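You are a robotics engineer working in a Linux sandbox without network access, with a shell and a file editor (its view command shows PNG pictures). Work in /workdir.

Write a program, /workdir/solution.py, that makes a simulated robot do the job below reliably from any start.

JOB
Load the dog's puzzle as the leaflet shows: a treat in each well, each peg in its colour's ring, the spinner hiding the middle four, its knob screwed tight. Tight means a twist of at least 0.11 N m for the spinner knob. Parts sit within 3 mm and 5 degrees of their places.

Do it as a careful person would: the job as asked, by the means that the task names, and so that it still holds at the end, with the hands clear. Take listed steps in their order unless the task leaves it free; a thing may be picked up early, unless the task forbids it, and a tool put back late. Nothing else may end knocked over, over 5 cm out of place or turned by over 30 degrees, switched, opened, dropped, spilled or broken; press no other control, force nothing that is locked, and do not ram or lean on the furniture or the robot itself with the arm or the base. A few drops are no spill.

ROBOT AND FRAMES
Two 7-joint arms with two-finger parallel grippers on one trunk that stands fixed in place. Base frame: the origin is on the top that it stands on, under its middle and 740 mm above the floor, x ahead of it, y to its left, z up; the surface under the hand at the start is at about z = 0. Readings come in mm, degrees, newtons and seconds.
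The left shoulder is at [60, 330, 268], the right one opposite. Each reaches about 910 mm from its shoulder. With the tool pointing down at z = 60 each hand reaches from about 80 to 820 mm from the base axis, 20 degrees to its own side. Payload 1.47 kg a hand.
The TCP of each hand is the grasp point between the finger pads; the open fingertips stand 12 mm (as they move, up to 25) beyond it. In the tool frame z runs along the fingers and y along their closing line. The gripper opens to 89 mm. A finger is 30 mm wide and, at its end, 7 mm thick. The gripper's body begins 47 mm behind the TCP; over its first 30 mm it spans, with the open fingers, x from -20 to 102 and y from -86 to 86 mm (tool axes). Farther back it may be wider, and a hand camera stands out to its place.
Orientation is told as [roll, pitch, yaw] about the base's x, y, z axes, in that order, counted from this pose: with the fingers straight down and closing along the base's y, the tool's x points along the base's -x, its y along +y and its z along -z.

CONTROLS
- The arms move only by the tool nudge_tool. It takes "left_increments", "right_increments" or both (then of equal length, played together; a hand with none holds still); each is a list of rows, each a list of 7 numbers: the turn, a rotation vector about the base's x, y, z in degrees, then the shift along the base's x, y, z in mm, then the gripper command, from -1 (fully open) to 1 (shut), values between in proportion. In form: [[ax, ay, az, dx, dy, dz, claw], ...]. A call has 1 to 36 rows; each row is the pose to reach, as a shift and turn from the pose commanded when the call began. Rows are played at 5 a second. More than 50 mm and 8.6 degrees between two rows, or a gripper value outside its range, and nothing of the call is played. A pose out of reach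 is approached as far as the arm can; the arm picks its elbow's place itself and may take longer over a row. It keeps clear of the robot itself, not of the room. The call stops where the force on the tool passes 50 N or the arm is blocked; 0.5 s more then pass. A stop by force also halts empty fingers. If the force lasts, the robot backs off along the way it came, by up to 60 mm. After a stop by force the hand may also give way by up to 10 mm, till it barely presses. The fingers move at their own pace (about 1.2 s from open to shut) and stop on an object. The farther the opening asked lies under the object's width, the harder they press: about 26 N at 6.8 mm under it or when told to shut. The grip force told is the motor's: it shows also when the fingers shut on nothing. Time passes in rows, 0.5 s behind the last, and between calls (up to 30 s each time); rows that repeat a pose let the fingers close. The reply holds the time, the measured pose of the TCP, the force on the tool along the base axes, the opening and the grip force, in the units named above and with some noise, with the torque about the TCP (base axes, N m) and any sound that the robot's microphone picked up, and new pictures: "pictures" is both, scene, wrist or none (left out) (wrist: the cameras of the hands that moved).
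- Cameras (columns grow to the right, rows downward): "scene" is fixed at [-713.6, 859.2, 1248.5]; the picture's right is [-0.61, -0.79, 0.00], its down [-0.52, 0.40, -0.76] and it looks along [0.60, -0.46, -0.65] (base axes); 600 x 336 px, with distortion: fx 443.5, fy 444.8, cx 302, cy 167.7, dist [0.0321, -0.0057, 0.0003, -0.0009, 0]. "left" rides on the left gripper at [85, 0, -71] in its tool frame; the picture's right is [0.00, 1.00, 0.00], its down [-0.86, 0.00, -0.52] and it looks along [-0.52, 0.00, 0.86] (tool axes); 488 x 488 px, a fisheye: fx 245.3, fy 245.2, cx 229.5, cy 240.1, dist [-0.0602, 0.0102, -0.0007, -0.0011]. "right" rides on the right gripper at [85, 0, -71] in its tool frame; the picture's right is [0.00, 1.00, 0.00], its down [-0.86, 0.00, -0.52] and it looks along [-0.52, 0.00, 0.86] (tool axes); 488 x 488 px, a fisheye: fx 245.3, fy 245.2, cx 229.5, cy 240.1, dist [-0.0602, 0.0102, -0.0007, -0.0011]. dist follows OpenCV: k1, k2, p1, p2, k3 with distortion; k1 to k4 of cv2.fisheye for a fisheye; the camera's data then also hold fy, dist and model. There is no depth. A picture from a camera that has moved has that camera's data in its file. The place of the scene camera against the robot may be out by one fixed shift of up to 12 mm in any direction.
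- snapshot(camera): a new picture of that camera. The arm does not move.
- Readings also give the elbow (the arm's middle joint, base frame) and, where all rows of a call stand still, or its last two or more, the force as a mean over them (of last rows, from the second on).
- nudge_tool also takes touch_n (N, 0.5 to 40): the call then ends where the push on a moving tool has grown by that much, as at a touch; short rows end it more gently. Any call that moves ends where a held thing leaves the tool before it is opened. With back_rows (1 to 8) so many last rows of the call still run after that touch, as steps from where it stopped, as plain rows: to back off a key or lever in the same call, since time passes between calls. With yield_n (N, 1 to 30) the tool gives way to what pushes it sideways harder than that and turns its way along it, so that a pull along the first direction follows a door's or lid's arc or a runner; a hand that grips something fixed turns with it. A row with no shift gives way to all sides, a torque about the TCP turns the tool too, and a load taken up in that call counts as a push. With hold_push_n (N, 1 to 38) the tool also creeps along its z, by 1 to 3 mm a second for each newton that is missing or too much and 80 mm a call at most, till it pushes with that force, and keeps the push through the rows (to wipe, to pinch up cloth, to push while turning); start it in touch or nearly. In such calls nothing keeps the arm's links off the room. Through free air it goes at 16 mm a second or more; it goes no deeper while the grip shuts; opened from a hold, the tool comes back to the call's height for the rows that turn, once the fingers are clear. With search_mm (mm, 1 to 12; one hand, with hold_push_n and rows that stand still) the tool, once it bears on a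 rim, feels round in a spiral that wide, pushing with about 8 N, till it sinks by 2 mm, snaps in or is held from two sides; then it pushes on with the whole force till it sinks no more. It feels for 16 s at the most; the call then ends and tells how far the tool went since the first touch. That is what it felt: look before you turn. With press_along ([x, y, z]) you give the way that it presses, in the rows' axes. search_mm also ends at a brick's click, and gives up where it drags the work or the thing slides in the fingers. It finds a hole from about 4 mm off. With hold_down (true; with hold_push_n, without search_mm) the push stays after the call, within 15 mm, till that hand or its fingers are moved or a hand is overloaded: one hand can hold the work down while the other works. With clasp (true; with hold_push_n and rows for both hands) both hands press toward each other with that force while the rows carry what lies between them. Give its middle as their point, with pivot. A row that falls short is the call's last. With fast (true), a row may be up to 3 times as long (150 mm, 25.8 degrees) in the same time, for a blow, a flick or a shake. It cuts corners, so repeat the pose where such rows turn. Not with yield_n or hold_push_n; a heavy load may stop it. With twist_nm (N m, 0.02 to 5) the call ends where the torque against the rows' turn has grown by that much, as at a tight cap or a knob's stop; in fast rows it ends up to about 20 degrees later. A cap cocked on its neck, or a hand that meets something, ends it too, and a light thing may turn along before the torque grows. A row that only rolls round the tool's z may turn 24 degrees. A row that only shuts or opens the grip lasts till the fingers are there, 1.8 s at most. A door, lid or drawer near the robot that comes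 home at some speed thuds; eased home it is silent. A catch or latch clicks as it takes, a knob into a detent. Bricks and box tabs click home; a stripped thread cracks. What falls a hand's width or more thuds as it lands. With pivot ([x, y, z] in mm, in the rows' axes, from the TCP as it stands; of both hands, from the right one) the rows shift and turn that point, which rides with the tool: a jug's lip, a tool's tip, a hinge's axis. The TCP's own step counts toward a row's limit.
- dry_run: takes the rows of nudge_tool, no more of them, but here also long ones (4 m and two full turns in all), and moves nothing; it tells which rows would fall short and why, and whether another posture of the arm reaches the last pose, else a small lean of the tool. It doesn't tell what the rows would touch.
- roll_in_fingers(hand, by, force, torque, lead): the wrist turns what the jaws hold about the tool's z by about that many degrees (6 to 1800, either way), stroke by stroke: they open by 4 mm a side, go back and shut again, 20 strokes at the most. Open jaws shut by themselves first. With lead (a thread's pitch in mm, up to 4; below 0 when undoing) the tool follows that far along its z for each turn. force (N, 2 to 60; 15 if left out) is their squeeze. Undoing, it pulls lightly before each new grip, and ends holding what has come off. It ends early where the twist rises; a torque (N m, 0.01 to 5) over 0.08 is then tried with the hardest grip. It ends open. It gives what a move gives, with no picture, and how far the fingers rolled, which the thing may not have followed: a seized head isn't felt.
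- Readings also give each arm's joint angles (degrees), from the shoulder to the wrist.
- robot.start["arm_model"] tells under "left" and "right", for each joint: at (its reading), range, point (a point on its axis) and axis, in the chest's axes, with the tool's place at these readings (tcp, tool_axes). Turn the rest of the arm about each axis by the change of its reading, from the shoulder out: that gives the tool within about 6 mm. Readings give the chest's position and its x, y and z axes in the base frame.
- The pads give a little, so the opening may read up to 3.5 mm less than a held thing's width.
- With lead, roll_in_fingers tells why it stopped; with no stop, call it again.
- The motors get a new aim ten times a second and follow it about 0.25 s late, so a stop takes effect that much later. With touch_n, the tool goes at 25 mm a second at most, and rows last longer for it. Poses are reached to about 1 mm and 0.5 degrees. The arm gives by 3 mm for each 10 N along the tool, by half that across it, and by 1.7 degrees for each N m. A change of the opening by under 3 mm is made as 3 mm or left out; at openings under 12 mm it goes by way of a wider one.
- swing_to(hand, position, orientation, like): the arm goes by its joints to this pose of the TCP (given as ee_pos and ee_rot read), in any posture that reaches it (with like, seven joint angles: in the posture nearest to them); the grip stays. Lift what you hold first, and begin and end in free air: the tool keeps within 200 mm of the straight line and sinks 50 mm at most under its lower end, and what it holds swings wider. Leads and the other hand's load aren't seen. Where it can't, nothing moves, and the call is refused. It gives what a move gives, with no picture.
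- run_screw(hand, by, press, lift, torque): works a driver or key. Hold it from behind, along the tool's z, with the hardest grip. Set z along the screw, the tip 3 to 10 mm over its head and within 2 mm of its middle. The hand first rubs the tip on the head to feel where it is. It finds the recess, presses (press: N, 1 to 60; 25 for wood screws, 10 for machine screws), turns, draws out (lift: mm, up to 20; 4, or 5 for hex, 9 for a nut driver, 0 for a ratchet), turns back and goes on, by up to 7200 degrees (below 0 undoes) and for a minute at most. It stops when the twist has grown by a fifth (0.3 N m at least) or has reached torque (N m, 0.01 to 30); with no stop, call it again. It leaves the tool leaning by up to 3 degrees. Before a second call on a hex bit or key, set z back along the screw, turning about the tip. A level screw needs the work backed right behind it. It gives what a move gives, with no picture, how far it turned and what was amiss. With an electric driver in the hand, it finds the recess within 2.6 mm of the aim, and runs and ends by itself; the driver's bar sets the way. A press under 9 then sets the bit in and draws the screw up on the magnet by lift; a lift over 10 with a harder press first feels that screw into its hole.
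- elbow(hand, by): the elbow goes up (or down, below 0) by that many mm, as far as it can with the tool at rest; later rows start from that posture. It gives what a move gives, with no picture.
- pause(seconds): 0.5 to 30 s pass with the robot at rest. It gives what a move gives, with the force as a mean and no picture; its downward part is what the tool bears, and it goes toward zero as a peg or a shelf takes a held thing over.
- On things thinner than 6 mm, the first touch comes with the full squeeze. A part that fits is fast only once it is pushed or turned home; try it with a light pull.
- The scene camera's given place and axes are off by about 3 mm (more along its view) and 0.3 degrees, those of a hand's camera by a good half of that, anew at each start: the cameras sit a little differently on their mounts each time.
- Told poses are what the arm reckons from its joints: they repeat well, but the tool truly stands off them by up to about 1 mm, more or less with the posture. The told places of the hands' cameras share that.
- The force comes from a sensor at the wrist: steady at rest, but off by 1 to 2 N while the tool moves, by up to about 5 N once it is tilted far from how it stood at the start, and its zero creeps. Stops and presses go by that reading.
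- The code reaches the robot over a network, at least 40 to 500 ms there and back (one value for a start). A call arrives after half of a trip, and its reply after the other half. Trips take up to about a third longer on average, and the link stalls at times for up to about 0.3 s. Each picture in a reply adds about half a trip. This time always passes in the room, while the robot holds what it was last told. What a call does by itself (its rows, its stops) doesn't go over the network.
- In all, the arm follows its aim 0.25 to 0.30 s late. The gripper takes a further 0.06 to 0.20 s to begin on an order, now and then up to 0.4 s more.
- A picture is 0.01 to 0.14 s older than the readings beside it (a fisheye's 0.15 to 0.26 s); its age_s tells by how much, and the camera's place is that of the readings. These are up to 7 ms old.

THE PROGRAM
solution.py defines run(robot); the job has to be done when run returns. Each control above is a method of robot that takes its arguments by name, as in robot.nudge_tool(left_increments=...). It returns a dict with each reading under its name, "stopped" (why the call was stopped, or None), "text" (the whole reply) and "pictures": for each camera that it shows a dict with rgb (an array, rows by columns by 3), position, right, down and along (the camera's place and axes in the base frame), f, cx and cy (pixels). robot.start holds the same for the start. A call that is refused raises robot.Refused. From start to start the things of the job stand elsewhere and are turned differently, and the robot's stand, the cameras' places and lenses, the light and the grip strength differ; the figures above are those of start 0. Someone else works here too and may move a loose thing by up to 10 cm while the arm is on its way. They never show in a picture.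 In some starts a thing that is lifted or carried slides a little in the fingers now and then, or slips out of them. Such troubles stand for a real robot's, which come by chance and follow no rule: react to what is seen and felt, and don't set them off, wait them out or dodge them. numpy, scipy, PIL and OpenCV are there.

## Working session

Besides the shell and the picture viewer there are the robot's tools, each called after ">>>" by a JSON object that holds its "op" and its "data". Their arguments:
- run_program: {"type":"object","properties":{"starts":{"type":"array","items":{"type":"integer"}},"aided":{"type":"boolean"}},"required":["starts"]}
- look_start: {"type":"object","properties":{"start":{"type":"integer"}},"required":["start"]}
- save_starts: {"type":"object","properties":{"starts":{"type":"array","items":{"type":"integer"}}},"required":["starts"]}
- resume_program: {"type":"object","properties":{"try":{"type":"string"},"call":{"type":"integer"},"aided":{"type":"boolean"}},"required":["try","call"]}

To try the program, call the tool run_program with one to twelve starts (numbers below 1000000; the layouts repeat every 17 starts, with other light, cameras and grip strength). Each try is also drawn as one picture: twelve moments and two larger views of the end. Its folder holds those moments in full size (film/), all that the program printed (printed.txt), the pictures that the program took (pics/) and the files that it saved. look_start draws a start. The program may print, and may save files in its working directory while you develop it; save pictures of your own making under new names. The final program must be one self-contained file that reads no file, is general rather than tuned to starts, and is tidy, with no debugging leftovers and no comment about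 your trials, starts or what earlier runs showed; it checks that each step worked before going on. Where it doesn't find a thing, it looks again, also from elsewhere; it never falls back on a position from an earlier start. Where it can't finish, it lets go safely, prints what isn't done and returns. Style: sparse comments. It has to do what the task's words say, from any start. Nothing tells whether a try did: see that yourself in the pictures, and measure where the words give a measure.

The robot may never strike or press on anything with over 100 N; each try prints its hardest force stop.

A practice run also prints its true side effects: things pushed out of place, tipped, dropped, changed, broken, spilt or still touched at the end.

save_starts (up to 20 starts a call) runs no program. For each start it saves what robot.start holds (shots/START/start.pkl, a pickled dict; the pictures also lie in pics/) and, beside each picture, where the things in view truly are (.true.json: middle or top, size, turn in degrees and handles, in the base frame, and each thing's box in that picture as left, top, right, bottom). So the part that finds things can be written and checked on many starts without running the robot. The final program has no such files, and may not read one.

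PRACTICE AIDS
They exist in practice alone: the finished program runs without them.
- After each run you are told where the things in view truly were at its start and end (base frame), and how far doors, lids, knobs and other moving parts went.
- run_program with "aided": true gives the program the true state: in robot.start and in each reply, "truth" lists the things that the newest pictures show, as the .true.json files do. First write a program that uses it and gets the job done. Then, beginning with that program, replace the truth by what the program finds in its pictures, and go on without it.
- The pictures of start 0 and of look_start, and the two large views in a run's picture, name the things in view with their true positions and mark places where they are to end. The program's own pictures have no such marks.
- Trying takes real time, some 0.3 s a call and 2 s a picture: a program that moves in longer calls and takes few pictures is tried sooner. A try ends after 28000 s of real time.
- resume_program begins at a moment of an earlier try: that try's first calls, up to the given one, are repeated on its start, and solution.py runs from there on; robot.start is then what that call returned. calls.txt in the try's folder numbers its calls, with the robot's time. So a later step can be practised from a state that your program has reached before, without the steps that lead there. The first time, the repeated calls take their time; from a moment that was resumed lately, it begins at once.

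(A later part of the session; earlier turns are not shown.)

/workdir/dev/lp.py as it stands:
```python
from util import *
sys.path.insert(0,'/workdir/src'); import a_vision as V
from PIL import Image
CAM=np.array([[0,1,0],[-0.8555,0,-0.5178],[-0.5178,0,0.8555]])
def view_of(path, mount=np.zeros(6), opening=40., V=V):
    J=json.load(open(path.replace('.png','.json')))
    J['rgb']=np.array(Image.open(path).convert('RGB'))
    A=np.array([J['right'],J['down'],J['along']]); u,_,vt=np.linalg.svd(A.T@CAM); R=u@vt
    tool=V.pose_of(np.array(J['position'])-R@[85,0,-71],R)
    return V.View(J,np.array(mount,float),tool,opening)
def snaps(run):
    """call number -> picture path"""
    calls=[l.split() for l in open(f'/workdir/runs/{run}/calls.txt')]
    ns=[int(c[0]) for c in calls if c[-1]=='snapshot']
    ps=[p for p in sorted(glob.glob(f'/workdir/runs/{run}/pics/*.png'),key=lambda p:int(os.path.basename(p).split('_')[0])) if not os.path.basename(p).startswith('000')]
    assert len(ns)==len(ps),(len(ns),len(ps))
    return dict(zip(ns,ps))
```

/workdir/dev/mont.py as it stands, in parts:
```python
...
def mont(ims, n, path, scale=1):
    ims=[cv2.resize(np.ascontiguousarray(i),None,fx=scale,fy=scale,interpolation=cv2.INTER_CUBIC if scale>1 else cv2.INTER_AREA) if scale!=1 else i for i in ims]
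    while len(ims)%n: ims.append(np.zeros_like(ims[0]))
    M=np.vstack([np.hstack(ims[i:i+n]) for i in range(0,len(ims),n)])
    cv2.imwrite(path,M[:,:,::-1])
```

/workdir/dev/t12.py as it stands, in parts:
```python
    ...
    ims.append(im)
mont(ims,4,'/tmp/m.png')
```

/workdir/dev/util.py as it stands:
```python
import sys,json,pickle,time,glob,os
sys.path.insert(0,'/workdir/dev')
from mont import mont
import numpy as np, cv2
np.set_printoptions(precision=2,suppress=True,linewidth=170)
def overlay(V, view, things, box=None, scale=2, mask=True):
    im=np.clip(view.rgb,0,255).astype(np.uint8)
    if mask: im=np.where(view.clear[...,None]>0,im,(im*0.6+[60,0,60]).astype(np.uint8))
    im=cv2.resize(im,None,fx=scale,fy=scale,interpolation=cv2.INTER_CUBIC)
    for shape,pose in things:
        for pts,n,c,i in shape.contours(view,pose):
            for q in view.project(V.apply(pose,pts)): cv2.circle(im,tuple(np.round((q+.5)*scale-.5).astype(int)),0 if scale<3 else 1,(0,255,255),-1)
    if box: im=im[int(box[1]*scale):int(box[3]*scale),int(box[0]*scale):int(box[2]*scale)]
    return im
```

>>> {"op": "run_program", "data": {"starts": [0,1,14]}}

```text
start 0: the program ran to its end; ended at 955 s after 566 calls; force stops 0; side effects: none; picture: runs/008_start0/film.png
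truly, at the start (base frame, mm): dog puzzle board middle [252.0, 41.0, 39.0], turned -49.0 degrees; dog treat middle [284.0, 495.0, 12.0], turned -109.0 degrees; dog treat middle [262.0, 444.0, 12.0], turned -109.0 degrees; dog treat middle [247.0, 389.0, 12.0], turned -109.0 degrees; dog treat middle [224.0, 334.0, 12.0], turned -109.0 degrees; dog treat middle [338.0, 474.0, 12.0], turned -109.0 degrees; dog treat middle [317.0, 424.0, 12.0], turned -109.0 degrees; dog treat middle [301.0, 371.0, 12.0], turned -109.0 degrees; dog treat middle [280.0, 316.0, 12.0], turned -109.0 degrees; puzzle peg middle [464.0, -251.0, 26.0], turned 29.0 degrees; puzzle peg middle [452.0, -402.0, 26.0], turned 115.0 degrees; puzzle peg middle [484.0, -85.0, 26.0], turned -34.0 degrees; puzzle peg middle [278.0, -251.0, 26.0], turned 19.0 degrees; clover spinner middle [599.0, 268.0, 14.0], turned -105.0 degrees; spinner knob middle [113.0, -229.0, 10.0], turned 98.0 degrees; leaflet middle [651.0, -55.0, 133.0], turned -84.0 degrees
truly, at the end (base frame, mm): dog puzzle board middle [252.0, 41.0, 39.0], turned -49.0 degrees; puzzle peg middle [218.0, 161.0, 52.0], turned 91.0 degrees; puzzle peg middle [365.0, -10.0, 52.0], turned 132.0 degrees; puzzle peg middle [138.0, 93.0, 52.0], turned -145.0 degrees; puzzle peg middle [287.0, -78.0, 52.0], turned -33.0 degrees; clover spinner middle [252.0, 41.0, 50.0], turned 130.0 degrees; treat tin middle [281.0, 406.0, 5.0], turned -109.0 degrees; can of pet food middle [705.0, -505.0, 55.0], turned -115.0 degrees
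48 t928.5 r travel<park<use<survey<pick  p[320.1, -450.5, 260.0] r[-0.1, 0.2, -44.9] F[0.0, 0.9, 0.0] T0.0 w45.9/0.1 J3=-15.8 
#549 t929.9 l travel<survey<pick<bring<put_on  p[299.8, 520.2, 260.4] r[-0.1, 0.2, 58.6] F[1.4, 0.5, 0.5] T0.02 w54.1/0.1 J3=-21.8 
   fit refine board [251.29  43.45   0.  ] yaw -49.3 lean 0.0 d[0. 0. 0.] m0.00
#551 t931.5 l travel<park<use<survey<pick  p[319.5, 449.6, 260.0] r[0.0, 0.1, 44.9] F[1.5, 0.9, 0.3] T0.01 w54.1/0.1 J3=-15.3 
#552 t932.9 r travel<survey<pick<bring<put_on  p[300.1, -520.5, 259.8] r[0.1, 0.0, -58.4] F[-0.4, 1.1, 0.1] T0.0 w45.9/0.1 J3=-22.2 
   fit refine board [251.29  43.45   0.  ] yaw -49.3 lean 0.0 d[0. 0. 0.] m0.00
#554 t934.5 r travel<park<use<survey<pick  p[319.6, -449.7, 259.8] r[0.0, -0.2, -44.9] F[-0.3, 0.4, 0.0] T0.01 w45.9/0.0 J3=-16.4 
#555 t937.7 l travel<survey<pick<bring<put_on  p[240.2, 60.0, 260.4] r[0.1, 0.1, -0.1] F[1.8, 0.7, 0.3] T0.02 w54.1/0.0 J3=24.6 
   fit refine board [251.91  40.6   -0.07] yaw -49.3 lean 0.0 d[ 0.62 -2.85 -0.07] m0.97
#557 t941.1 l travel<park<use<survey<pick  p[319.9, 450.7, 260.7] r[0.0, -0.1, 44.7] F[1.6, 0.5, 0.3] T0.01 w54.1/0.1 J3=-14.9 
#558 t944.3 r travel<survey<pick<bring<put_on  p[240.2, -59.9, 260.4] r[0.0, -0.3, 0.2] F[-0.3, 0.6, -0.1] T0.01 w45.9/0.0 J3=23.1 
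   fit refine board [250.9   42.96   0.49] yaw -49.4 lean 0.0 d[-1.01  2.36  0.49] m0.93
#560 t947.7 r travel<park<use<survey<pick  p[320.1, -450.7, 260.3] r[0.0, 0.2, -44.6] F[0.1, 0.7, -0.1] T0.01 w45.9/0.0 J3=-16.3 
#561 t949.4 l travel<survey<pick<bring<put_on  p[430.6, 399.5, 259.8] r[-0.2, 0.0, 30.7] F[1.2, 0.5, 0.4] T0.01 w54.1/0.1 J3=-13.5 
   fit refine board [250.89  42.94   0.  ] yaw -49.4 lean 0.0 d[0. 0. 0.] m0.00
#563 t951.2 l travel<park<use<survey<pick  p[320.2, 449.9, 259.6] r[0.2, -0.3, 44.5] F[1.6, 0.6, 0.1] T0.02 w54.1/0.1 J3=-15.9 
#564 t952.8 r travel<survey<pick<bring<put_on  p[430.7, -399.3, 260.3] r[0.1, 0.0, -30.5] F[0.0, 1.1, 0.0] T0.01 w45.9/0.1 J3=-14.9 
   fit refine board [250.89  42.94   0.  ] yaw -49.4 lean 0.0 d[0. 0. 0.] m0.00
Retrying: not found
#566 t954.6 r travel<park<<module>  p[319.4, -449.8, 259.7] r[0.3, -0.3, -44.8] F[-0.4, 0.6, -0.3] T0.01 w45.9/0.0 J3=-16.1 
Not done: the red peg
SUMMARY
#76 Retrying: not where it was
#337 Retrying: it is not seated
#373 Retrying: not found
#405 Retrying: not found
#437 Retrying: not found
#469 Retrying: not found
#501 Retrying: not found
#533 Retrying: not found
#565 Retrying: not found
#566 Not done: the red peg

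start 1: the program ran to its end; ended at 1003 s after 497 calls; force stops 0; side effects: none; picture: runs/008_start1/film.png
truly, at the start (base frame, mm): dog puzzle board middle [268.0, -50.0, 39.0], turned -104.0 degrees; dog treat middle [178.0, 405.0, 12.0], turned -88.0 degrees; dog treat middle [176.0, 350.0, 12.0], turned -88.0 degrees; dog treat middle [182.0, 292.0, 12.0], turned -88.0 degrees; dog treat middle [180.0, 232.0, 12.0], turned -88.0 degrees; dog treat middle [236.0, 405.0, 12.0], turned -88.0 degrees; dog treat middle [234.0, 350.0, 12.0], turned -88.0 degrees; dog treat middle [239.0, 295.0, 12.0], turned -88.0 degrees; dog treat middle [239.0, 237.0, 12.0], turned -88.0 degrees; puzzle peg middle [213.0, -304.0, 26.0], turned -113.0 degrees; puzzle peg middle [481.0, 39.0, 26.0], turned -64.0 degrees; puzzle peg middle [482.0, -107.0, 26.0], turned -99.0 degrees; puzzle peg middle [471.0, -217.0, 26.0], turned -150.0 degrees; clover spinner middle [407.0, 369.0, 14.0], turned -166.0 degrees; spinner knob middle [339.0, -306.0, 10.0], turned 97.0 degrees; leaflet middle [634.0, -15.0, 133.0], turned -90.0 degrees
truly, at the end (base frame, mm): dog puzzle board middle [268.0, -50.0, 39.0], turned -104.0 degrees; dog treat middle [348.0, 45.0, 16.0], turned 149.0 degrees; puzzle peg middle [213.0, -304.0, 26.0], turned -113.0 degrees; puzzle peg middle [290.0, -172.0, 52.0], turned 109.0 degrees; puzzle peg middle [246.0, 73.0, 52.0], turned 149.0 degrees; puzzle peg middle [189.0, -146.0, 52.0], turned 109.0 degrees; clover spinner middle [268.0, -50.0, 50.0], turned 165.0 degrees; spinner knob middle [268.0, -50.0, 75.0], turned 156.0 degrees; treat tin middle [208.0, 320.0, 5.0], turned -88.0 degrees; can of pet food middle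 [655.0, -555.0, 55.0], turned -115.0 degrees; dog lead middle [645.0, 476.0, 11.0], turned -75.0 degrees; can of pet food middle [685.0, -445.0, 55.0], turned -80.0 degrees
70.5 r travel<park<use<survey<pick  p[320.1, -450.3, 259.9] r[0.2, -0.1, -45.0] F[0.3, 0.3, -0.3] T0.0 w45.2/0.1 J3=-9.0 
#480 t972.1 l travel<survey<pick<bring<put_on  p[300.4, 520.2, 260.0] r[0.2, 0.0, 58.3] F[0.6, 0.3, -1.0] T0.01 w54.7/0.1 J3=-32.4 
   fit refine board [266.59 -49.56   0.  ] yaw 75.5 lean 0.0 d[0. 0. 0.] m0.00
#482 t974.4 l travel<park<use<survey<pick  p[319.7, 450.1, 259.9] r[-0.1, 0.0, 44.8] F[0.3, 0.5, -0.6] T0.01 w54.7/0.0 J3=-25.8 
#483 t976.0 r travel<survey<pick<bring<put_on  p[300.5, -520.1, 259.7] r[0.1, 0.2, -58.2] F[0.4, 0.3, -0.3] T0.0 w45.2/0.0 J3=-14.2 
   fit refine board [266.59 -49.56   0.  ] yaw 75.5 lean 0.0 d[0. 0. 0.] m0.00
#485 t978.3 r travel<park<use<survey<pick  p[320.0, -449.7, 260.1] r[-0.2, -0.1, -44.6] F[0.2, -0.1, -0.5] T0.0 w45.2/0.1 J3=-8.8 
#486 t981.8 l travel<survey<pick<bring<put_on  p[240.3, 59.8, 259.9] r[0.0, -0.2, -0.2] F[0.6, 0.9, -0.6] T0.01 w54.7/0.1 J3=11.5 
   fit refine board [268.06 -50.18  -0.41] yaw 75.7 lean 0.0 d[ 1.47 -0.62 -0.41] m0.96
#488 t986.0 l travel<park<use<survey<pick  p[319.7, 450.7, 259.5] r[0.3, 0.1, 45.0] F[0.7, 0.4, -0.7] T0.01 w54.7/0.1 J3=-25.9 
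#489 t989.5 r travel<survey<pick<bring<put_on  p[239.3, -59.9, 259.8] r[0.1, 0.1, -0.2] F[0.2, 0.1, -0.6] T0.0 w45.2/0.1 J3=31.6 
   fit refine board [266.44 -49.67   0.12] yaw 75.5 lean 0.0 d[-1.62  0.52  0.12] m0.96
#491 t993.6 r travel<park<use<survey<pick  p[319.9, -450.4, 260.7] r[0.1, 0.0, -44.7] F[0.0, 0.1, -0.5] T0.01 w45.2/0.2 J3=-8.8 
#492 t995.6 l travel<survey<pick<bring<put_on  p[430.6, 399.9, 260.2] r[0.0, 0.1, 30.8] F[0.6, 0.4, -0.4] T0.01 w54.7/0.1 J3=-28.3 
   fit refine board [266.43 -49.68   0.  ] yaw 75.5 lean 0.0 d[0. 0. 0.] m0.00
#494 t998.1 l travel<park<use<survey<pick  p[319.9, 449.8, 259.2] r[0.1, -0.1, 44.8] F[0.6, 0.5, -0.7] T0.02 w54.7/0.2 J3=-26.3 
#495 t1000.0 r travel<survey<pick<bring<put_on  p[430.6, -399.5, 260.6] r[0.1, 0.0, -30.9] F[0.1, 0.2, -0.5] T0.0 w45.2/0.0 J3=-5.6 
   fit refine board [267.3  -49.74  -0.  ] yaw 75.5 lean 0.0 d[ 0.87 -0.06 -0.  ] m1.00
Retrying: not found
#497 t1002.4 r travel<park<<module>  p[319.9, -449.6, 259.8] r[-0.1, 0.0, -44.8] F[0.5, 0.2, -0.4] T0.01 w45.2/0.0 J3=-8.8 
Not done: the yellow peg, the red peg
SUMMARY
#270 Retrying: it is not seated
#304 Retrying: not found
#336 Retrying: not found
#368 Retrying: not found
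#400 Retrying: not found
#432 Retrying: not found
#464 Retrying: not found
#496 Retrying: not found
#497 Not done: the yellow peg, the red peg

start 14: the program ran to its end; ended at 604 s after 310 calls; force stops 0; side effects: none; picture: runs/008_start14/film.png
truly, at the start (base frame, mm): dog puzzle board middle [313.0, 28.0, 39.0], turned -17.0 degrees; dog treat middle [249.0, 465.0, 12.0], turned -101.0 degrees; dog treat middle [235.0, 412.0, 12.0], turned -101.0 degrees; dog treat middle [228.0, 354.0, 12.0], turned -101.0 degrees; dog treat middle [213.0, 297.0, 12.0], turned -101.0 degrees; dog treat middle [306.0, 452.0, 12.0], turned -101.0 degrees; dog treat middle [292.0, 399.0, 12.0], turned -101.0 degrees; dog treat middle [284.0, 344.0, 12.0], turned -101.0 degrees; dog treat middle [271.0, 288.0, 12.0], turned -101.0 degrees; puzzle peg middle [457.0, -228.0, 26.0], turned -85.0 degrees; puzzle peg middle [180.0, -193.0, 26.0], turned -146.0 degrees; puzzle peg middle [305.0, -248.0, 26.0], turned -153.0 degrees; puzzle peg middle [88.0, -235.0, 26.0], turned 124.0 degrees; clover spinner middle [461.0, 405.0, 14.0], turned 114.0 degrees; spinner knob middle [282.0, -394.0, 10.0], turned 95.0 degrees; treat tin middle [259.0, 376.0, 5.0], turned -101.0 degrees
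truly, at the end (base frame, mm): dog puzzle board middle [310.0, 26.0, 39.0], turned -17.0 degrees; dog treat middle [188.0, 11.0, 16.0], turned -122.0 degrees; dog treat middle [402.0, -57.0, 16.0], turned -12.0 degrees; dog treat middle [434.0, 43.0, 16.0], turned 117.0 degrees; puzzle peg middle [217.0, 109.0, 52.0], turned 101.0 degrees; puzzle peg middle [434.0, 43.0, 52.0], turned 6.0 degrees; puzzle peg middle [188.0, 10.0, 52.0], turned 128.0 degrees; puzzle peg middle [402.0, -57.0, 52.0], turned 159.0 degrees; clover spinner middle [309.0, 26.0, 50.0], turned -17.0 degrees; spinner knob middle [310.0, 26.0, 75.0], turned -141.0 degrees; can of pet food middle [705.0, -505.0, 55.0], turned -115.0 degrees
3=-2.0 
#295 t577.5 r move<pick<bring<put_on<put_peg {'touch_n': 6} p[455.6, -228.9, 87.3] r[-0.2, -0.1, -25.6] F[-0.5, -0.8, -0.4] T0.0 w54.5/0.0 J3=-2.0 
   fit pick red [ 455.93 -228.98    0.  ] yaw -0.0 lean 0.0 d[ 0.25 -0.25  0.  ] m1.00
#297 t579.9 r pick<bring<put_on<put_peg {'touch_n': 5} p[455.6, -228.8, 51.1] r[-0.2, -0.1, -25.6] F[-0.4, -0.2, -0.1] T0.01 w44.4/0.1 J3=-1.8 
#298 t581.5 r grip<pick<bring<put_on<put_peg  p[455.8, -228.7, 51.5] r[0.2, 0.0, -26.1] F[-0.3, -1.1, 0.4] T0.0 w29.5/24.3 J3=-1.7 
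#299 t583.0 r move<rise<pick<bring<put_on  p[455.7, -229.2, 144.5] r[0.2, 0.0, -26.1] F[-0.2, -0.6, -0.5] T0.0 w29.5/23.8 J3=-1.5 
#300 dry right hand would fall short: row 27, 28, 29, 30 (row 27: joint 7 at its end (1 is at the shoulder); short by 1.0 mm and 32.0 degrees; another posture of the arm reaches the last pose)
#302 t589.6 r travel<approach<bring<put_on<put_peg  p[217.1, 110.1, 144.7] r[0.0, 0.0, 160.3] F[-0.3, -0.8, -0.4] T0.0 w29.5/23.7 J3=39.4 
   fit see_held red [217.26 109.62  93.2 ] yaw -173.6 lean 0.2 d[-0.55  0.4   0.  ] m0.95
   fit see_held red [217.52 109.52  93.38] yaw -173.6 lean 0.5 d[-0.83  0.41  0.18] m0.95
   fit refine board [310.5   25.35   0.35] yaw -17.4 lean 0.0 d[ 1.6  -0.79  0.35] m1.00
#304 t591.2 r align<bring<put_on<put_peg  p[217.9, 109.6, 93.9] r[-0.1, 0.0, 160.3] F[-0.3, -0.7, -0.3] T0.01 w29.5/23.8 J3=37.3 
   fit see_held red [218.07 109.08  42.4 ] yaw -173.6 lean 0.3 d[-0.03  0.13  0.  ] m0.89
   fit see_held red [218.15 109.07  41.74] yaw -173.6 lean 1.7 d[-0.1   0.11 -0.66] m0.89
   fit refine board [309.85  24.87   0.06] yaw -17.5 lean 0.0 d[-0.67 -0.47  0.06] m1.00
#306 t593.8 r lower<insert<put_on<put_peg {'touch_n': 4} p[217.7, 108.7, 77.4] r[0.0, 0.0, 160.3] F[-0.8, -0.7, 0.4] T0.01 w29.5/24.1 J3=36.1 stopped in row 8 (right hand): the force on the tool changed by as much as was asked; the 
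#307 t595.3 r grip<let_go<put_on<put_peg  p[217.7, 108.7, 77.4] r[0.0, 0.0, 160.3] F[-0.7, -0.5, -0.1] T0.01 w42.4/0.1 J3=36.1 
#308 t596.5 r move<rise<let_go<put_on<put_peg  p[217.8, 108.4, 144.9] r[-0.1, 0.0, 160.3] F[-0.4, -0.5, -0.3] T0.0 w42.4/0.0 J3=39.0 
   fit refine board [310.02  25.69   0.16] yaw -17.5 lean 0.0 d[0.17 0.82 0.16] m1.00
   fit measure red [217.75 109.11  26.75] yaw -17.5 lean 0.1 d[-0.14 -0.13  0.75] m0.48
#310 t603.6 r travel<park<<module>  p[320.0, -450.4, 260.1] r[0.2, 0.0, -44.9] F[-0.3, -0.5, -0.5] T0.0 w42.4/0.1 J3=-40.0 
The puzzle is loaded.
SUMMARY
#310 The puzzle is loaded.
```

```bash
cd /workdir; ls runs/008_start0; for s in 0 1 14; do echo == $s; grep -E "measure|Retry|knob" runs/008_start$s/printed.txt | cut -c1-250| grep -v "not found" | head -70; done
```

```text
calls.txt
film
film.png
log.pkl
pics
printed.txt
solution.py
== 0
Retrying: not where it was
   fit measure spinner [252.89  39.78  36.42] yaw -50.1 lean 0.0 d[ 0.41 -0.37  0.42] m0.95
#137 t201.9 r travel<calibrate<pick<bring<put_knob  p[274.8, 50.7, 190.3] r[0.2, -0.1, 22.7] F[-0.2, 0.2, -0.4] T0.0 w56.1/0.1 J3=36.3 
#139 t205.0 r travel<calibrate<pick<bring<put_knob  p[269.2, 27.1, 144.5] r[-0.3, -0.3, -36.9] F[-0.2, 0.4, 0.1] T0.01 w56.1/0.1 J3=38.5 
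#141 t208.4 r travel<calibrate<pick<bring<put_knob  p[243.4, 20.5, 145.0] r[0.1, -0.2, -106.8] F[-0.1, 0.3, -0.1] T-0.01 w56.1/0.1 J3=48.1 
#143 t211.8 r travel<calibrate<pick<bring<put_knob  p[228.4, 43.1, 145.2] r[0.0, 0.1, -177.5] F[-0.3, 0.2, -0.4] T0.0 w56.1/0.0 J3=62.2 
#145 t213.0 r raise_elbow<approach<pick<bring<put_knob {'by': 300} p[228.4, 43.0, 145.1] r[0.0, 0.1, -177.4] F[-0.2, 0.0, -0.4] T0.01 w56.1/0.1 J3=62.2  right hand out of reach, approached as far as the arm can: row 1
#147 t216.3 r travel<approach<pick<bring<put_knob  p[119.2, -224.5, 145.1] r[-0.1, -24.6, -130.0] F[-0.3, 0.4, -0.1] T0.04 w56.1/0.1 J3=24.8 
#149 t217.5 r move<pick<bring<put_knob  p[116.5, -221.4, 90.3] r[0.1, -24.9, -130.1] F[-0.2, 0.5, 0.3] T0.04 w56.1/0.1 J3=29.9 
#150 t219.5 r move<pick<bring<put_knob {'touch_n': 6} p[117.3, -221.0, 57.3] r[0.0, -24.7, -130.1] F[-0.1, 0.3, 0.0] T0.02 w56.1/0.0 J3=32.9 
   fit pick knob [ 112.87 -226.61   -0.  ] yaw 8.4 lean 0.0 d[ 0.68  0.67 -0.  ] m0.83
#152 t221.9 r pick<bring<put_knob {'touch_n': 5} p[119.9, -222.7, 30.8] r[0.1, -24.9, -149.0] F[-0.1, 0.2, 0.1] T0.02 w45.9/0.1 J3=31.9 
#153 t223.5 r grip<pick<bring<put_knob  p[119.8, -222.8, 30.7] r[0.1, -24.8, -149.0] F[-0.3, 0.1, 0.4] T0.03 w31.7/25.8 J3=31.9 
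#154 t225.1 r move<rise<pick<bring<put_knob  p[119.2, -222.8, 145.2] r[0.1, -24.9, -148.9] F[-0.3, 0.3, -0.4] T0.03 w31.7/25.9 J3=22.9 
#156 t228.1 r travel<approach<set_down<bring<put_knob  p[348.1, -179.4, 144.7] r[-0.2, -24.7, -171.7] F[-0.5, 0.3, -0.2] T0.03 w31.7/25.6 J3=25.1 
   fit see_held knob [ 339.17 -179.91  113.99] yaw -15.2 lean 0.3 d[ 1.06 -0.67 -0.  ] m0.96
   fit see_held knob [ 339.03 -179.93  113.78] yaw -15.6 lean 1.1 d[ 1.2  -0.67 -0.21] m0.98
#158 t233.9 r move<set_down<bring<put_knob {'touch_n': 3} p[349.3, -179.1, 31.2] r[-0.1, -24.7, -171.7] F[-0.7, 0.7, 0.8] T0.05 w31.7/26.2 J3=23.7 stopped in row 24 (right hand): the force on the tool changed by as much as was asked; the
#159 t234.9 r grip<let_go<set_down<bring<put_knob  p[349.3, -179.1, 31.1] r[-0.1, -24.7, -171.7] F[-0.5, 0.6, -0.2] T0.05 w43.9/0.0 J3=23.7 
#162 t238.8 r travel<approach<pick<bring<put_knob  p[339.9, -180.5, 145.2] r[0.3, -0.2, -172.9] F[-0.3, 0.5, -0.3] T0.01 w56.1/0.1 J3=25.5 
#164 t240.1 r move<pick<bring<put_knob  p[340.1, -179.1, 89.8] r[0.0, 0.0, -172.9] F[0.0, 0.4, -0.3] T0.0 w56.1/0.1 J3=28.0 
#165 t242.1 r move<pick<bring<put_knob {'touch_n': 6} p[339.7, -179.2, 55.6] r[0.0, 0.0, -172.5] F[-0.1, 0.5, 0.0] T0.01 w56.1/0.1 J3=29.6 
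   fit pick knob [ 341.19 -179.12    0.  ] yaw 31.0 lean 0.0 d[1.13 0.07 0.  ] m0.66
#167 t244.1 r pick<bring<put_knob {'touch_n': 5} p[340.5, -178.9, 28.2] r[0.1, 0.0, -171.4] F[-0.2, 0.1, -0.8] T0.02 w45.9/0.1 J3=30.4 
#168 t245.7 r grip<pick<bring<put_knob  p[340.7, -179.1, 28.6] r[0.1, 0.0, -171.4] F[-0.3, 0.1, 0.3] T0.01 w31.4/25.8 J3=30.3 
#169 t247.3 r move<rise<pick<bring<put_knob  p[340.7, -178.9, 144.8] r[-0.1, 0.0, -171.3] F[0.0, 0.1, 0.0] T0.01 w31.4/26.0 J3=24.9 
#172 t253.9 r travel<approach<bring<put_knob  p[253.9, 41.2, 145.2] r[-0.1, 0.0, 2.3] F[-0.4, 0.2, -0.5] T0.01 w31.4/25.7 J3=25.6 
   fit see_held knob [253.87  41.54 116.6 ] yaw -155.4 lean 0.2 d[0.47 0.39 0.  ] m0.89
   fit see_held knob [252.34  41.5  117.57] yaw -154.2 lean 5.1 d[-1.07  0.41  0.97] m0.96
#174 t255.3 r align<bring<put_knob  p[251.5, 41.6, 110.1] r[-0.1, 0.0, 2.3] F[-0.1, -0.1, -0.4] T0.01 w31.4/25.5 J3=26.0 
   fit see_held knob [251.69  42.04  81.5 ] yaw -155.4 lean 0.2 d[0.22 0.09 0.  ] m0.65
   fit see_held knob [248.13  41.98  84.79] yaw -166.2 lean 5.1 d[-3.33  0.18  3.29] m0.56
#176 t257.3 r lower<insert<put_knob {'touch_n': 4} p[251.6, 41.2, 101.1] r[-0.1, 0.0, 2.2] F[-0.4, 0.5, 0.3] T0.02 w31.4/26.2 J3=26.0 stopped in row 5 (right hand): the force on the tool changed by as much as was asked; the 
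#177 t262.7 r put_knob {'hold_push_n': 4, 'twist_nm': 0.1} p[252.0, 40.7, 100.1] r[0.0, -0.1, 82.5] F[0.9, -1.6, 3.1] T0.04 w31.4/25.8 J3=20.5 
#178 t325.3 r put_knob<<module> {'by': 1800, 'force': 15, 'torque': 0.16, 'lead': 1.25} p[252.3, 40.8, 97.7] r[0.4, 0.1, 92.2] F[-0.1, 0.1, -0.2] T0.0 w46.9/0.1 J3=25.2  fingers rolled: 890.0 strokes: 6
#179 t389.6 r put_knob<<module> {'by': 1800, 'force': 15, 'torque': 0.16, 'lead': 1.25} p[252.0, 41.2, 94.7] r[0.4, 0.3, 92.1] F[-0.6, 0.3, 0.2] T0.01 w45.9/0.0 J3=26.2  fingers rolled: 900.0 strokes: 6
#180 t413.4 r put_knob<<module> {'by': 1800, 'force': 15, 'torque': 0.16, 'lead': 1.25} p[251.7, 41.1, 94.7] r[-0.2, 0.0, -178.6] F[-0.4, 0.3, 0.1] T0.0 w45.9/0.0 J3=29.7 the twist at the wrist rose to the torque asked for fingers rolled: 85.0 stroke
#181 t415.0 r grip<knob_is_tight<put_knob  p[251.7, 41.1, 94.7] r[-0.2, 0.0, -178.6] F[-0.3, 0.1, 0.2] T0.01 w30.7/25.4 J3=29.7 
#182 t416.0 r knob_is_tight<put_knob  p[251.7, 41.1, 94.7] r[-0.2, 0.0, -179.7] F[-0.5, 0.4, 0.1] T0.2 w30.7/26.2 J3=29.6 
#183 t417.4 r grip<let_go<put_knob  p[251.7, 41.1, 94.7] r[-0.2, 0.0, 179.8] F[-0.5, 0.5, 0.1] T0.01 w44.9/0.1 J3=29.6 
#184 t418.6 r move<rise<let_go<put_knob  p[251.4, 41.4, 145.5] r[-0.1, -0.1, 179.8] F[-0.3, 0.3, 0.1] T0.01 w44.9/0.1 J3=29.6 
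   fit measure knob [251.33  42.33  65.61] yaw -58.2 lean 0.0 d[0.2  0.05 0.61] m0.63
   fit measure spinner [251.72  41.89  36.16] yaw -50.2 lean 0.2 d[ 0.59 -0.39  0.16] m0.96
   fit measure blue [285.68 -77.1   26.26] yaw -49.3 lean 0.2 d[0.31 0.01 0.26] m0.63
   fit measure green [138.24  93.03  26.43] yaw -49.4 lean 0.0 d[-0.1  -0.06  0.43] m0.48
   fit measure yellow [363.32  -9.96  25.8 ] yaw -49.3 lean 0.1 d[-0.16  0.15 -0.2 ] m0.66
   fit measure red [216.9  161.12  26.12] yaw -49.4 lean 0.1 d[0.23 0.09 0.12] m0.44
Retrying: it is not seated
#76 Retrying: not where it was
#337 Retrying: it is not seated
== 1
   fit measure spinner [267.86 -50.23  36.18] yaw 75.5 lean 0.0 d[ 0.38 -0.59  0.18] m0.81
#106 t178.4 r travel<calibrate<pick<bring<put_knob  p[291.2, -43.2, 189.7] r[-0.4, 0.2, 13.6] F[-0.1, 0.1, 0.0] T0.0 w56.0/0.1 J3=-25.7 
#108 t182.2 r travel<calibrate<pick<bring<put_knob  p[285.8, -68.5, 145.2] r[-0.2, 0.0, -46.7] F[0.0, 0.3, 0.0] T-0.01 w56.0/0.1 J3=-19.3 
#110 t186.2 r travel<calibrate<pick<bring<put_knob  p[255.4, -74.3, 144.7] r[0.0, 0.1, -116.5] F[0.1, 0.0, -0.3] T0.0 w56.0/0.1 J3=-4.4 
#112 t190.3 r travel<calibrate<pick<bring<put_knob  p[240.8, -47.2, 145.1] r[0.0, -0.1, 173.5] F[0.1, 0.0, 0.0] T0.0 w56.0/0.1 J3=9.0 
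#115 t196.4 r travel<approach<pick<bring<put_knob  p[338.5, -305.8, 145.1] r[0.0, 0.2, -60.5] F[-0.1, 0.3, -0.1] T0.0 w56.0/0.1 J3=-43.8 
#117 t198.4 r move<pick<bring<put_knob  p[337.3, -307.1, 90.1] r[-0.1, 0.2, -60.5] F[0.0, 0.1, 0.2] T0.0 w56.0/0.0 J3=-50.8 
#118 t200.7 r move<pick<bring<put_knob {'touch_n': 6} p[337.9, -306.1, 55.8] r[0.0, 0.2, -60.5] F[-0.3, 0.0, 0.0] T0.0 w56.0/0.0 J3=-57.4 
   fit pick knob [ 337.34 -305.23    0.  ] yaw 6.7 lean 0.0 d[-0.27  1.1   0.  ] m0.68
#120 t203.3 r pick<bring<put_knob {'touch_n': 5} p[337.3, -305.8, 27.8] r[-0.2, -0.3, -60.5] F[-0.3, 0.0, 0.0] T0.0 w46.1/0.1 J3=-63.1 
#121 t205.2 r grip<pick<bring<put_knob  p[337.4, -305.7, 28.1] r[-0.1, -0.3, -61.0] F[-0.2, 0.2, 0.7] T0.0 w31.2/27.7 J3=-62.9 
#122 t207.1 r move<rise<pick<bring<put_knob  p[336.3, -304.8, 145.1] r[-0.1, -0.4, -61.0] F[-0.1, 0.1, -0.3] T0.0 w31.2/27.9 J3=-43.5 
#124 t210.9 r travel<approach<bring<put_knob  p[265.9, -47.4, 145.2] r[0.1, -0.3, 14.0] F[-0.1, 0.2, -0.2] T0.0 w31.2/27.9 J3=-43.0 
   fit see_held knob [265.37 -47.25 117.1 ] yaw 82.3 lean 0.2 d[-0.04  0.23 -0.  ] m0.98
   fit see_held knob [264.66 -47.39 117.36] yaw 82.4 lean 4.0 d[-0.76  0.26  0.26] m0.95
#126 t213.0 r align<bring<put_knob  p[267.2, -49.5, 110.1] r[0.0, -0.3, 13.9] F[-0.2, 0.2, -0.2] T0.0 w31.2/28.0 J3=-46.0 
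   fit see_held knob [266.87 -49.3   82.  ] yaw 80.9 lean 0.1 d[ 0.21  0.04 -0.  ] m0.56
   fit see_held knob [266.35 -49.49  83.97] yaw 75.4 lean 14.8 d[-0.34 -0.02  1.97] m0.53
#128 t215.6 r lower<insert<put_knob {'touch_n': 4} p[267.5, -49.4, 103.4] r[0.0, -0.2, 13.9] F[-0.8, -0.1, 0.2] T0.0 w31.2/27.9 J3=-46.5 stopped in row 5 (right hand): the force on the tool changed by as much as was asked; the 
#129 t221.7 r put_knob {'hold_push_n': 4, 'twist_nm': 0.1} p[267.5, -50.8, 99.7] r[0.1, -0.3, 73.7] F[-0.1, -2.9, 4.7] T0.02 w31.2/28.2 J3=0.2 
#130 t285.0 r put_knob<<module> {'by': 1800, 'force': 15, 'torque': 0.16, 'lead': 1.25} p[267.2, -50.2, 96.6] r[-0.9, -0.2, 73.3] F[-0.1, 0.1, 0.1] T0.0 w46.1/0.0 J3=37.0  fingers rolled: 900.0 strokes: 6
#131 t350.3 r put_knob<<module> {'by': 1800, 'force': 15, 'torque': 0.16, 'lead': 1.25} p[267.1, -49.8, 93.3] r[-0.2, -0.3, 32.8] F[-0.3, 0.1, 0.0] T0.0 w46.8/0.0 J3=69.5  fingers rolled: 940.0 strokes: 6
#132 t372.8 r put_knob<<module> {'by': 1800, 'force': 15, 'torque': 0.16, 'lead': 1.25} p[267.2, -49.8, 93.5] r[0.3, 0.3, -179.0] F[-0.3, 0.1, 0.0] T0.0 w45.6/0.2 J3=41.8 the twist at the wrist rose to the torque asked for fingers rolled: 21.0 stroke
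#133 t374.7 r grip<knob_is_tight<put_knob  p[267.2, -50.0, 93.6] r[-0.1, 0.1, -178.9] F[-0.4, 0.1, 0.5] T0.03 w31.2/28.2 J3=41.5 
#134 t375.9 r knob_is_tight<put_knob  p[267.2, -50.0, 93.6] r[-0.1, 0.2, 179.8] F[-0.1, 0.1, 0.3] T0.13 w31.2/27.5 J3=41.7 
#135 t377.2 r knob_is_tight<put_knob  p[267.2, -49.9, 93.6] r[-0.1, 0.2, 178.1] F[-0.1, -0.2, 0.3] T0.14 w31.2/27.8 J3=41.9 
#136 t378.5 r knob_is_tight<put_knob  p[267.2, -49.9, 93.6] r[-0.1, 0.1, 176.8] F[-0.1, 0.0, 0.1] T0.14 w31.2/28.1 J3=42.1 
#137 t379.8 r knob_is_tight<put_knob  p[267.2, -49.9, 93.6] r[0.0, 0.1, 175.3] F[-0.1, 0.0, 0.1] T0.17 w31.2/29.0 J3=42.3 
#138 t381.5 r grip<let_go<put_knob  p[267.2, -50.0, 93.6] r[0.0, 0.1, 174.8] F[-0.2, 0.0, -0.2] T0.0 w44.8/0.0 J3=42.4 
#139 t382.9 r move<rise<let_go<put_knob  p[267.1, -49.8, 144.9] r[-0.1, 0.1, 174.8] F[-0.1, 0.1, -0.4] T0.0 w44.8/0.1 J3=38.4 
   fit measure knob [266.87 -49.76  66.09] yaw 67.1 lean 0.0 d[ 0.14 -0.15  1.09] m0.73
   fit measure spinner [267.65 -49.51  35.9 ] yaw 75.4 lean 0.1 d[ 0.92  0.1  -0.1 ] m0.91
   fit measure blue [ 187.91 -146.03   25.61] yaw 75.5 lean 0.1 d[-0.05 -0.03 -0.39] m0.58
   fit measure green [244.34  72.82  26.21] yaw 75.5 lean 0.1 d[0.18 0.08 0.21] m0.55
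   fit measure yellow [ 288.54 -171.84   25.28] yaw 75.4 lean 0.1 d[-0.01 -0.07 -0.72] m0.41
Retrying: it is not seated
#270 Retrying: it is not seated
== 14
   fit measure spinner [312.48  30.09  35.66] yaw -17.5 lean 0.1 d[-0.23  0.31 -0.34] m0.90
#128 t192.1 r travel<calibrate<pick<bring<put_knob  p[336.6, 36.3, 189.8] r[0.2, 0.0, 14.8] F[-0.2, -0.5, -0.3] T-0.01 w56.0/0.0 J3=-2.3 
#130 t195.3 r travel<calibrate<pick<bring<put_knob  p[331.5, 9.9, 145.1] r[-0.4, 0.0, -45.1] F[-0.2, -0.5, -0.4] T0.0 w56.0/0.1 J3=-1.8 
#132 t198.5 r travel<calibrate<pick<bring<put_knob  p[302.7, 3.8, 144.5] r[0.0, -0.2, -115.6] F[-0.3, -0.3, -1.0] T0.0 w56.0/0.0 J3=2.3 
#134 t202.0 r travel<calibrate<pick<bring<put_knob  p[287.4, 28.3, 144.9] r[0.1, -0.1, 174.7] F[-0.2, -0.4, -0.5] T0.0 w56.0/0.0 J3=7.5 
#137 t207.6 r travel<approach<pick<bring<put_knob  p[283.9, -389.0, 144.7] r[-0.1, -0.1, -83.9] F[-0.3, -0.7, -0.6] T0.0 w56.0/0.1 J3=-41.6 
#139 t208.9 r move<pick<bring<put_knob  p[281.1, -393.0, 90.4] r[-0.3, 0.0, -83.9] F[-0.3, -0.3, -0.5] T0.0 w56.0/0.1 J3=-51.1 
#140 t210.9 r move<pick<bring<put_knob {'touch_n': 6} p[281.8, -393.5, 55.6] r[-0.1, -0.1, -83.9] F[-0.7, -0.2, -0.2] T0.0 w56.0/0.1 J3=-58.0 
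   fit pick knob [ 282.23 -393.55    0.  ] yaw 6.3 lean 0.0 d[0.37 0.43 0.  ] m0.71
#142 t213.4 r pick<bring<put_knob {'touch_n': 5} p[282.2, -394.0, 28.6] r[0.0, -0.2, -106.0] F[-0.7, -0.3, -0.3] T0.0 w46.1/0.0 J3=-60.8 
#143 t215.0 r grip<pick<bring<put_knob  p[282.3, -393.9, 28.8] r[0.0, -0.2, -106.0] F[-0.5, -0.4, 0.2] T0.0 w31.2/24.0 J3=-60.8 
#144 t216.6 r move<rise<pick<bring<put_knob  p[281.2, -392.8, 145.1] r[0.0, -0.2, -105.9] F[-0.3, -0.7, -0.7] T0.0 w31.2/23.9 J3=-40.0 
#146 t221.6 r travel<approach<bring<put_knob  p[311.9, 27.8, 144.7] r[0.3, -0.1, 14.8] F[-0.7, -0.3, -0.7] T0.0 w31.2/24.2 J3=-49.0 
   fit see_held knob [311.82  27.11 115.9 ] yaw 125.9 lean 0.3 d[ 0.11 -0.8  -0.  ] m0.82
   fit see_held knob [313.76  27.74 115.44] yaw 128.5 lean 9.8 d[ 2.15 -0.69 -0.46] m0.62
#148 t223.1 r align<bring<put_knob  p[312.8, 26.9, 110.7] r[0.3, -0.1, 14.8] F[-0.5, -0.7, -0.7] T0.0 w31.2/24.1 J3=-47.8 
   fit see_held knob [311.97  26.01  81.9 ] yaw 125.1 lean 0.3 d[-0.77 -0.   -0.  ] m0.60
   fit see_held knob [310.87  25.61  84.83] yaw 121.0 lean 17.1 d[-1.94 -0.1   2.93] m0.55
#150 t225.1 r lower<insert<put_knob {'touch_n': 4} p[312.5, 28.0, 101.5] r[0.3, -0.1, 14.8] F[-0.6, -1.1, -0.2] T0.0 w31.2/23.9 J3=-52.0 stopped in row 5 (right hand): the force on the tool changed by as much as was asked; the 
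#151 t230.8 r put_knob {'hold_push_n': 4, 'twist_nm': 0.1} p[312.5, 28.1, 100.4] r[-0.1, -0.2, 74.4] F[-2.8, -2.9, 5.6] T0.02 w31.2/23.6 J3=-83.3 
#152 t295.3 r put_knob<<module> {'by': 1800, 'force': 15, 'torque': 0.16, 'lead': 1.25} p[310.9, 27.5, 97.6] r[0.2, 0.7, 34.1] F[-0.6, -0.4, -0.2] T0.0 w46.1/0.0 J3=-77.5  fingers rolled: 940.0 strokes: 6
#153 t362.1 r put_knob<<module> {'by': 1800, 'force': 15, 'torque': 0.16, 'lead': 1.25} p[309.4, 25.8, 95.6] r[0.3, 0.6, 34.2] F[-0.5, -0.5, -0.7] T0.0 w46.1/0.1 J3=-77.8  fingers rolled: 900.0 strokes: 6
#154 t383.8 r put_knob<<module> {'by': 1800, 'force': 15, 'torque': 0.16, 'lead': 1.25} p[308.6, 25.4, 95.4] r[0.0, -0.8, -156.3] F[-0.3, -0.3, -0.4] T0.0 w46.1/0.1 J3=-44.2 the twist at the wrist rose to the torque asked for fingers rolled: 1.0 stro
#155 t385.4 r grip<knob_is_tight<put_knob  p[308.6, 25.4, 95.4] r[0.0, -0.8, -156.3] F[-0.4, -0.4, -0.2] T-0.01 w30.8/23.9 J3=-44.2 
#156 t386.5 r knob_is_tight<put_knob  p[308.6, 25.4, 95.4] r[0.0, -0.8, -157.4] F[0.0, -0.4, -0.4] T0.18 w30.8/23.3 J3=-44.2 
#157 t388.0 r grip<let_go<put_knob  p[308.6, 25.4, 95.4] r[0.0, -0.8, -157.9] F[-0.3, -0.4, -0.3] T0.0 w44.0/0.0 J3=-44.3 
#158 t389.0 r move<rise<let_go<put_knob  p[308.5, 25.5, 145.0] r[-0.1, -0.8, -157.9] F[-0.3, -0.5, -0.2] T0.0 w44.0/0.1 J3=-44.6 
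   fit measure knob [310.35  26.11  65.76] yaw -7.8 lean 0.0 d[ 0.26 -0.06  0.76] m0.62
   fit measure spinner [309.99  26.54  35.99] yaw -17.4 lean 0.1 d[-0.1   0.38 -0.01] m0.93
   fit measure blue [402.   -57.37  25.24] yaw -17.5 lean 0.0 d[-0.08 -0.04 -0.76] m0.60
   fit measure green [186.97   9.26  24.81] yaw -17.5 lean 0.1 d[-0.11 -0.21 -1.19] m0.61
   fit measure yellow [432.48  41.64  27.29] yaw -17.6 lean 0.0 d[0.15 0.02 1.29] m0.48
   fit measure red [217.75 109.11  26.75] yaw -17.5 lean 0.1 d[-0.14 -0.13  0.75] m0.48
```

```bash
cd /workdir && grep -n -B8 -A12 "^Retrying: not where" runs/008_start0/printed.txt | cut -c1-200; for s in 0 1 14; do grep -c "dry" runs/008_start$s/printed.txt; done; grep -h "dry" runs/008_start*/printed.txt | sed 's/.*(row [0-9]*: //' | cut -c1-50 | sort | uniq -c | sort -rn | head -20
```

```text
74-#68 t106.4 l grip<let_go<put_treat  p[255.4, 86.4, 61.1] r[0.0, -0.3, 78.7] F[0.6, 0.1, 0.0] T0.0 w38.0/0.1 J3=46.7 
75-#69 t107.8 l move<rise<let_go<put_treat  p[254.3, 86.3, 145.2] r[-0.1, -0.3, 78.7] F[0.5, 0.2, 0.3] T0.0 w38.0/0.1 J3=37.6 
76-   fit refine board [252.37  40.27   0.56] yaw -49.1 lean 0.0 d[ 0.37 -0.49  0.56] m0.98
77-#72 t111.2 l travel<approach<pick<bring<put_treat  p[316.5, 423.4, 144.8] r[0.1, 0.0, 109.9] F[0.1, 0.2, 0.0] T0.0 w50.2/0.1 J3=1.4 
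78-#74 t112.5 l move<pick<bring<put_treat  p[317.3, 423.5, 89.8] r[0.3, 0.0, 109.9] F[0.4, 0.3, 0.0] T0.0 w50.2/0.1 J3=1.1 
79-#75 t114.5 l move<pick<bring<put_treat {'touch_n': 6} p[316.7, 423.6, 56.3] r[0.2, 0.0, 109.9] F[0.4, 0.2, -0.1] T0.01 w50.2/0.1 J3=0.9 
80-   fit pick treat [317.18 423.64   3.56] yaw 0.0 lean 0.0 d[-0.06  0.17 -0.44] m0.44
81-   fit pick treat [317.18 423.64   4.  ] yaw 0.0 lean 0.0 d[0. 0. 0.] m0.00
82:Retrying: not where it was
83-#77 t115.6 l grip<recover  p[317.2, 423.6, 56.6] r[0.1, 0.0, 109.9] F[0.5, 0.3, 0.3] T0.01 w50.2/0.0 J3=0.9 
84-#78 t117.0 l move<rise<recover  p[316.7, 423.2, 145.6] r[-0.2, 0.0, 109.9] F[0.0, 0.3, -0.2] T-0.01 w50.2/0.0 J3=2.1 
85-   fit refine board [252.39  40.27   0.  ] yaw -49.1 lean 0.0 d[0. 0. 0.] m0.00
86-#81 t122.2 l travel<approach<pick<bring<put_treat  p[280.8, 475.9, 145.1] r[0.1, 0.1, -126.3] F[0.3, 0.1, 0.0] T0.0 w50.2/0.2 J3=20.3 
87-#83 t123.5 l move<pick<bring<put_treat  p[279.8, 475.8, 90.0] r[0.1, -0.1, -126.4] F[0.5, 0.4, -0.1] T0.01 w50.2/0.2 J3=22.5 
88-#84 t125.5 l move<pick<bring<put_treat {'touch_n': 6} p[279.9, 475.6, 56.7] r[0.1, 0.0, -126.4] F[0.2, 0.2, 0.3] T0.0 w50.2/0.1 J3=24.0 
89-   fit pick treat [280.48 475.72   4.24] yaw -0.0 lean 0.0 d[ 0.19 -0.13  0.24] m0.99
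90-   fit pick treat [280.42 475.5    4.  ] yaw -0.0 lean 0.0 d[-0.06 -0.22 -0.  ] m0.99
91-#86 t127.2 l pick<bring<put_treat {'touch_n': 5} p[280.8, 476.0, 35.8] r[0.1, 0.0, -126.4] F[0.5, 0.1, 0.0] T0.01 w39.9/0.1 J3=25.1 
92-#87 t128.9 l grip<pick<bring<put_treat  p[280.6, 475.9, 35.7] r[-0.1, 0.0, -126.4] F[0.4, 0.3, -0.1] T0.0 w23.8/26.6 J3=25.3 
93-#88 t130.5 l move<rise<pick<bring<put_treat  p[280.3, 475.7, 145.4] r[-0.1, 0.0, -126.3] F[0.4, 0.2, -0.2] T0.0 w23.8/25.8 J3=20.5 
94-#90 t134.9 l travel<approach<bring<put_treat  p[206.5, 43.1, 144.8] r[0.1, 0.0, 167.0] F[0.4, 0.4, 0.1] T0.0 w23.8/25.6 J3=59.7 
7
1
2
      2 the arm would meet the robot's body; short by 5.0 
      1 the arm would meet the robot's body; short by 8.0 
      1 the arm would meet the robot's body; short by 7.0 
      1 the arm would meet the robot's body; short by 6.0 
      1 the arm would meet the robot's body; short by 4.0 
      1 the arm would meet the robot's body; short by 2.0 
      1 the arm would meet the robot's body; short by 1.0 
      1 the arm would meet the robot's body; short by 0.0 
      1 joint 7 at its end (1 is at the shoulder); short b
```

```bash
cd /workdir && cat > dev/show.py <<'EOF'
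"""usage: show.py run call call ... -> /tmp/m.png"""
from lp import *
S=snaps(sys.argv[1]); ns=[min(S,key=lambda k:abs(k-int(a))) for a in sys.argv[2:]]
ims=[]
for n in ns:
    im=np.array(Image.open(S[n]).convert('RGB')); cv2.putText(im,f'#{n}',(4,18),0,.6,(255,255,0),2); ims.append(im)
mont(ims,min(len(ims),3 if len(ims)<7 else 4),'/tmp/m.png',1 if len(ims)>2 else 1.6)
EOF
python3 dev/show.py 008_start0 73 76 79 82 337 336
```

```text
(no output)
```

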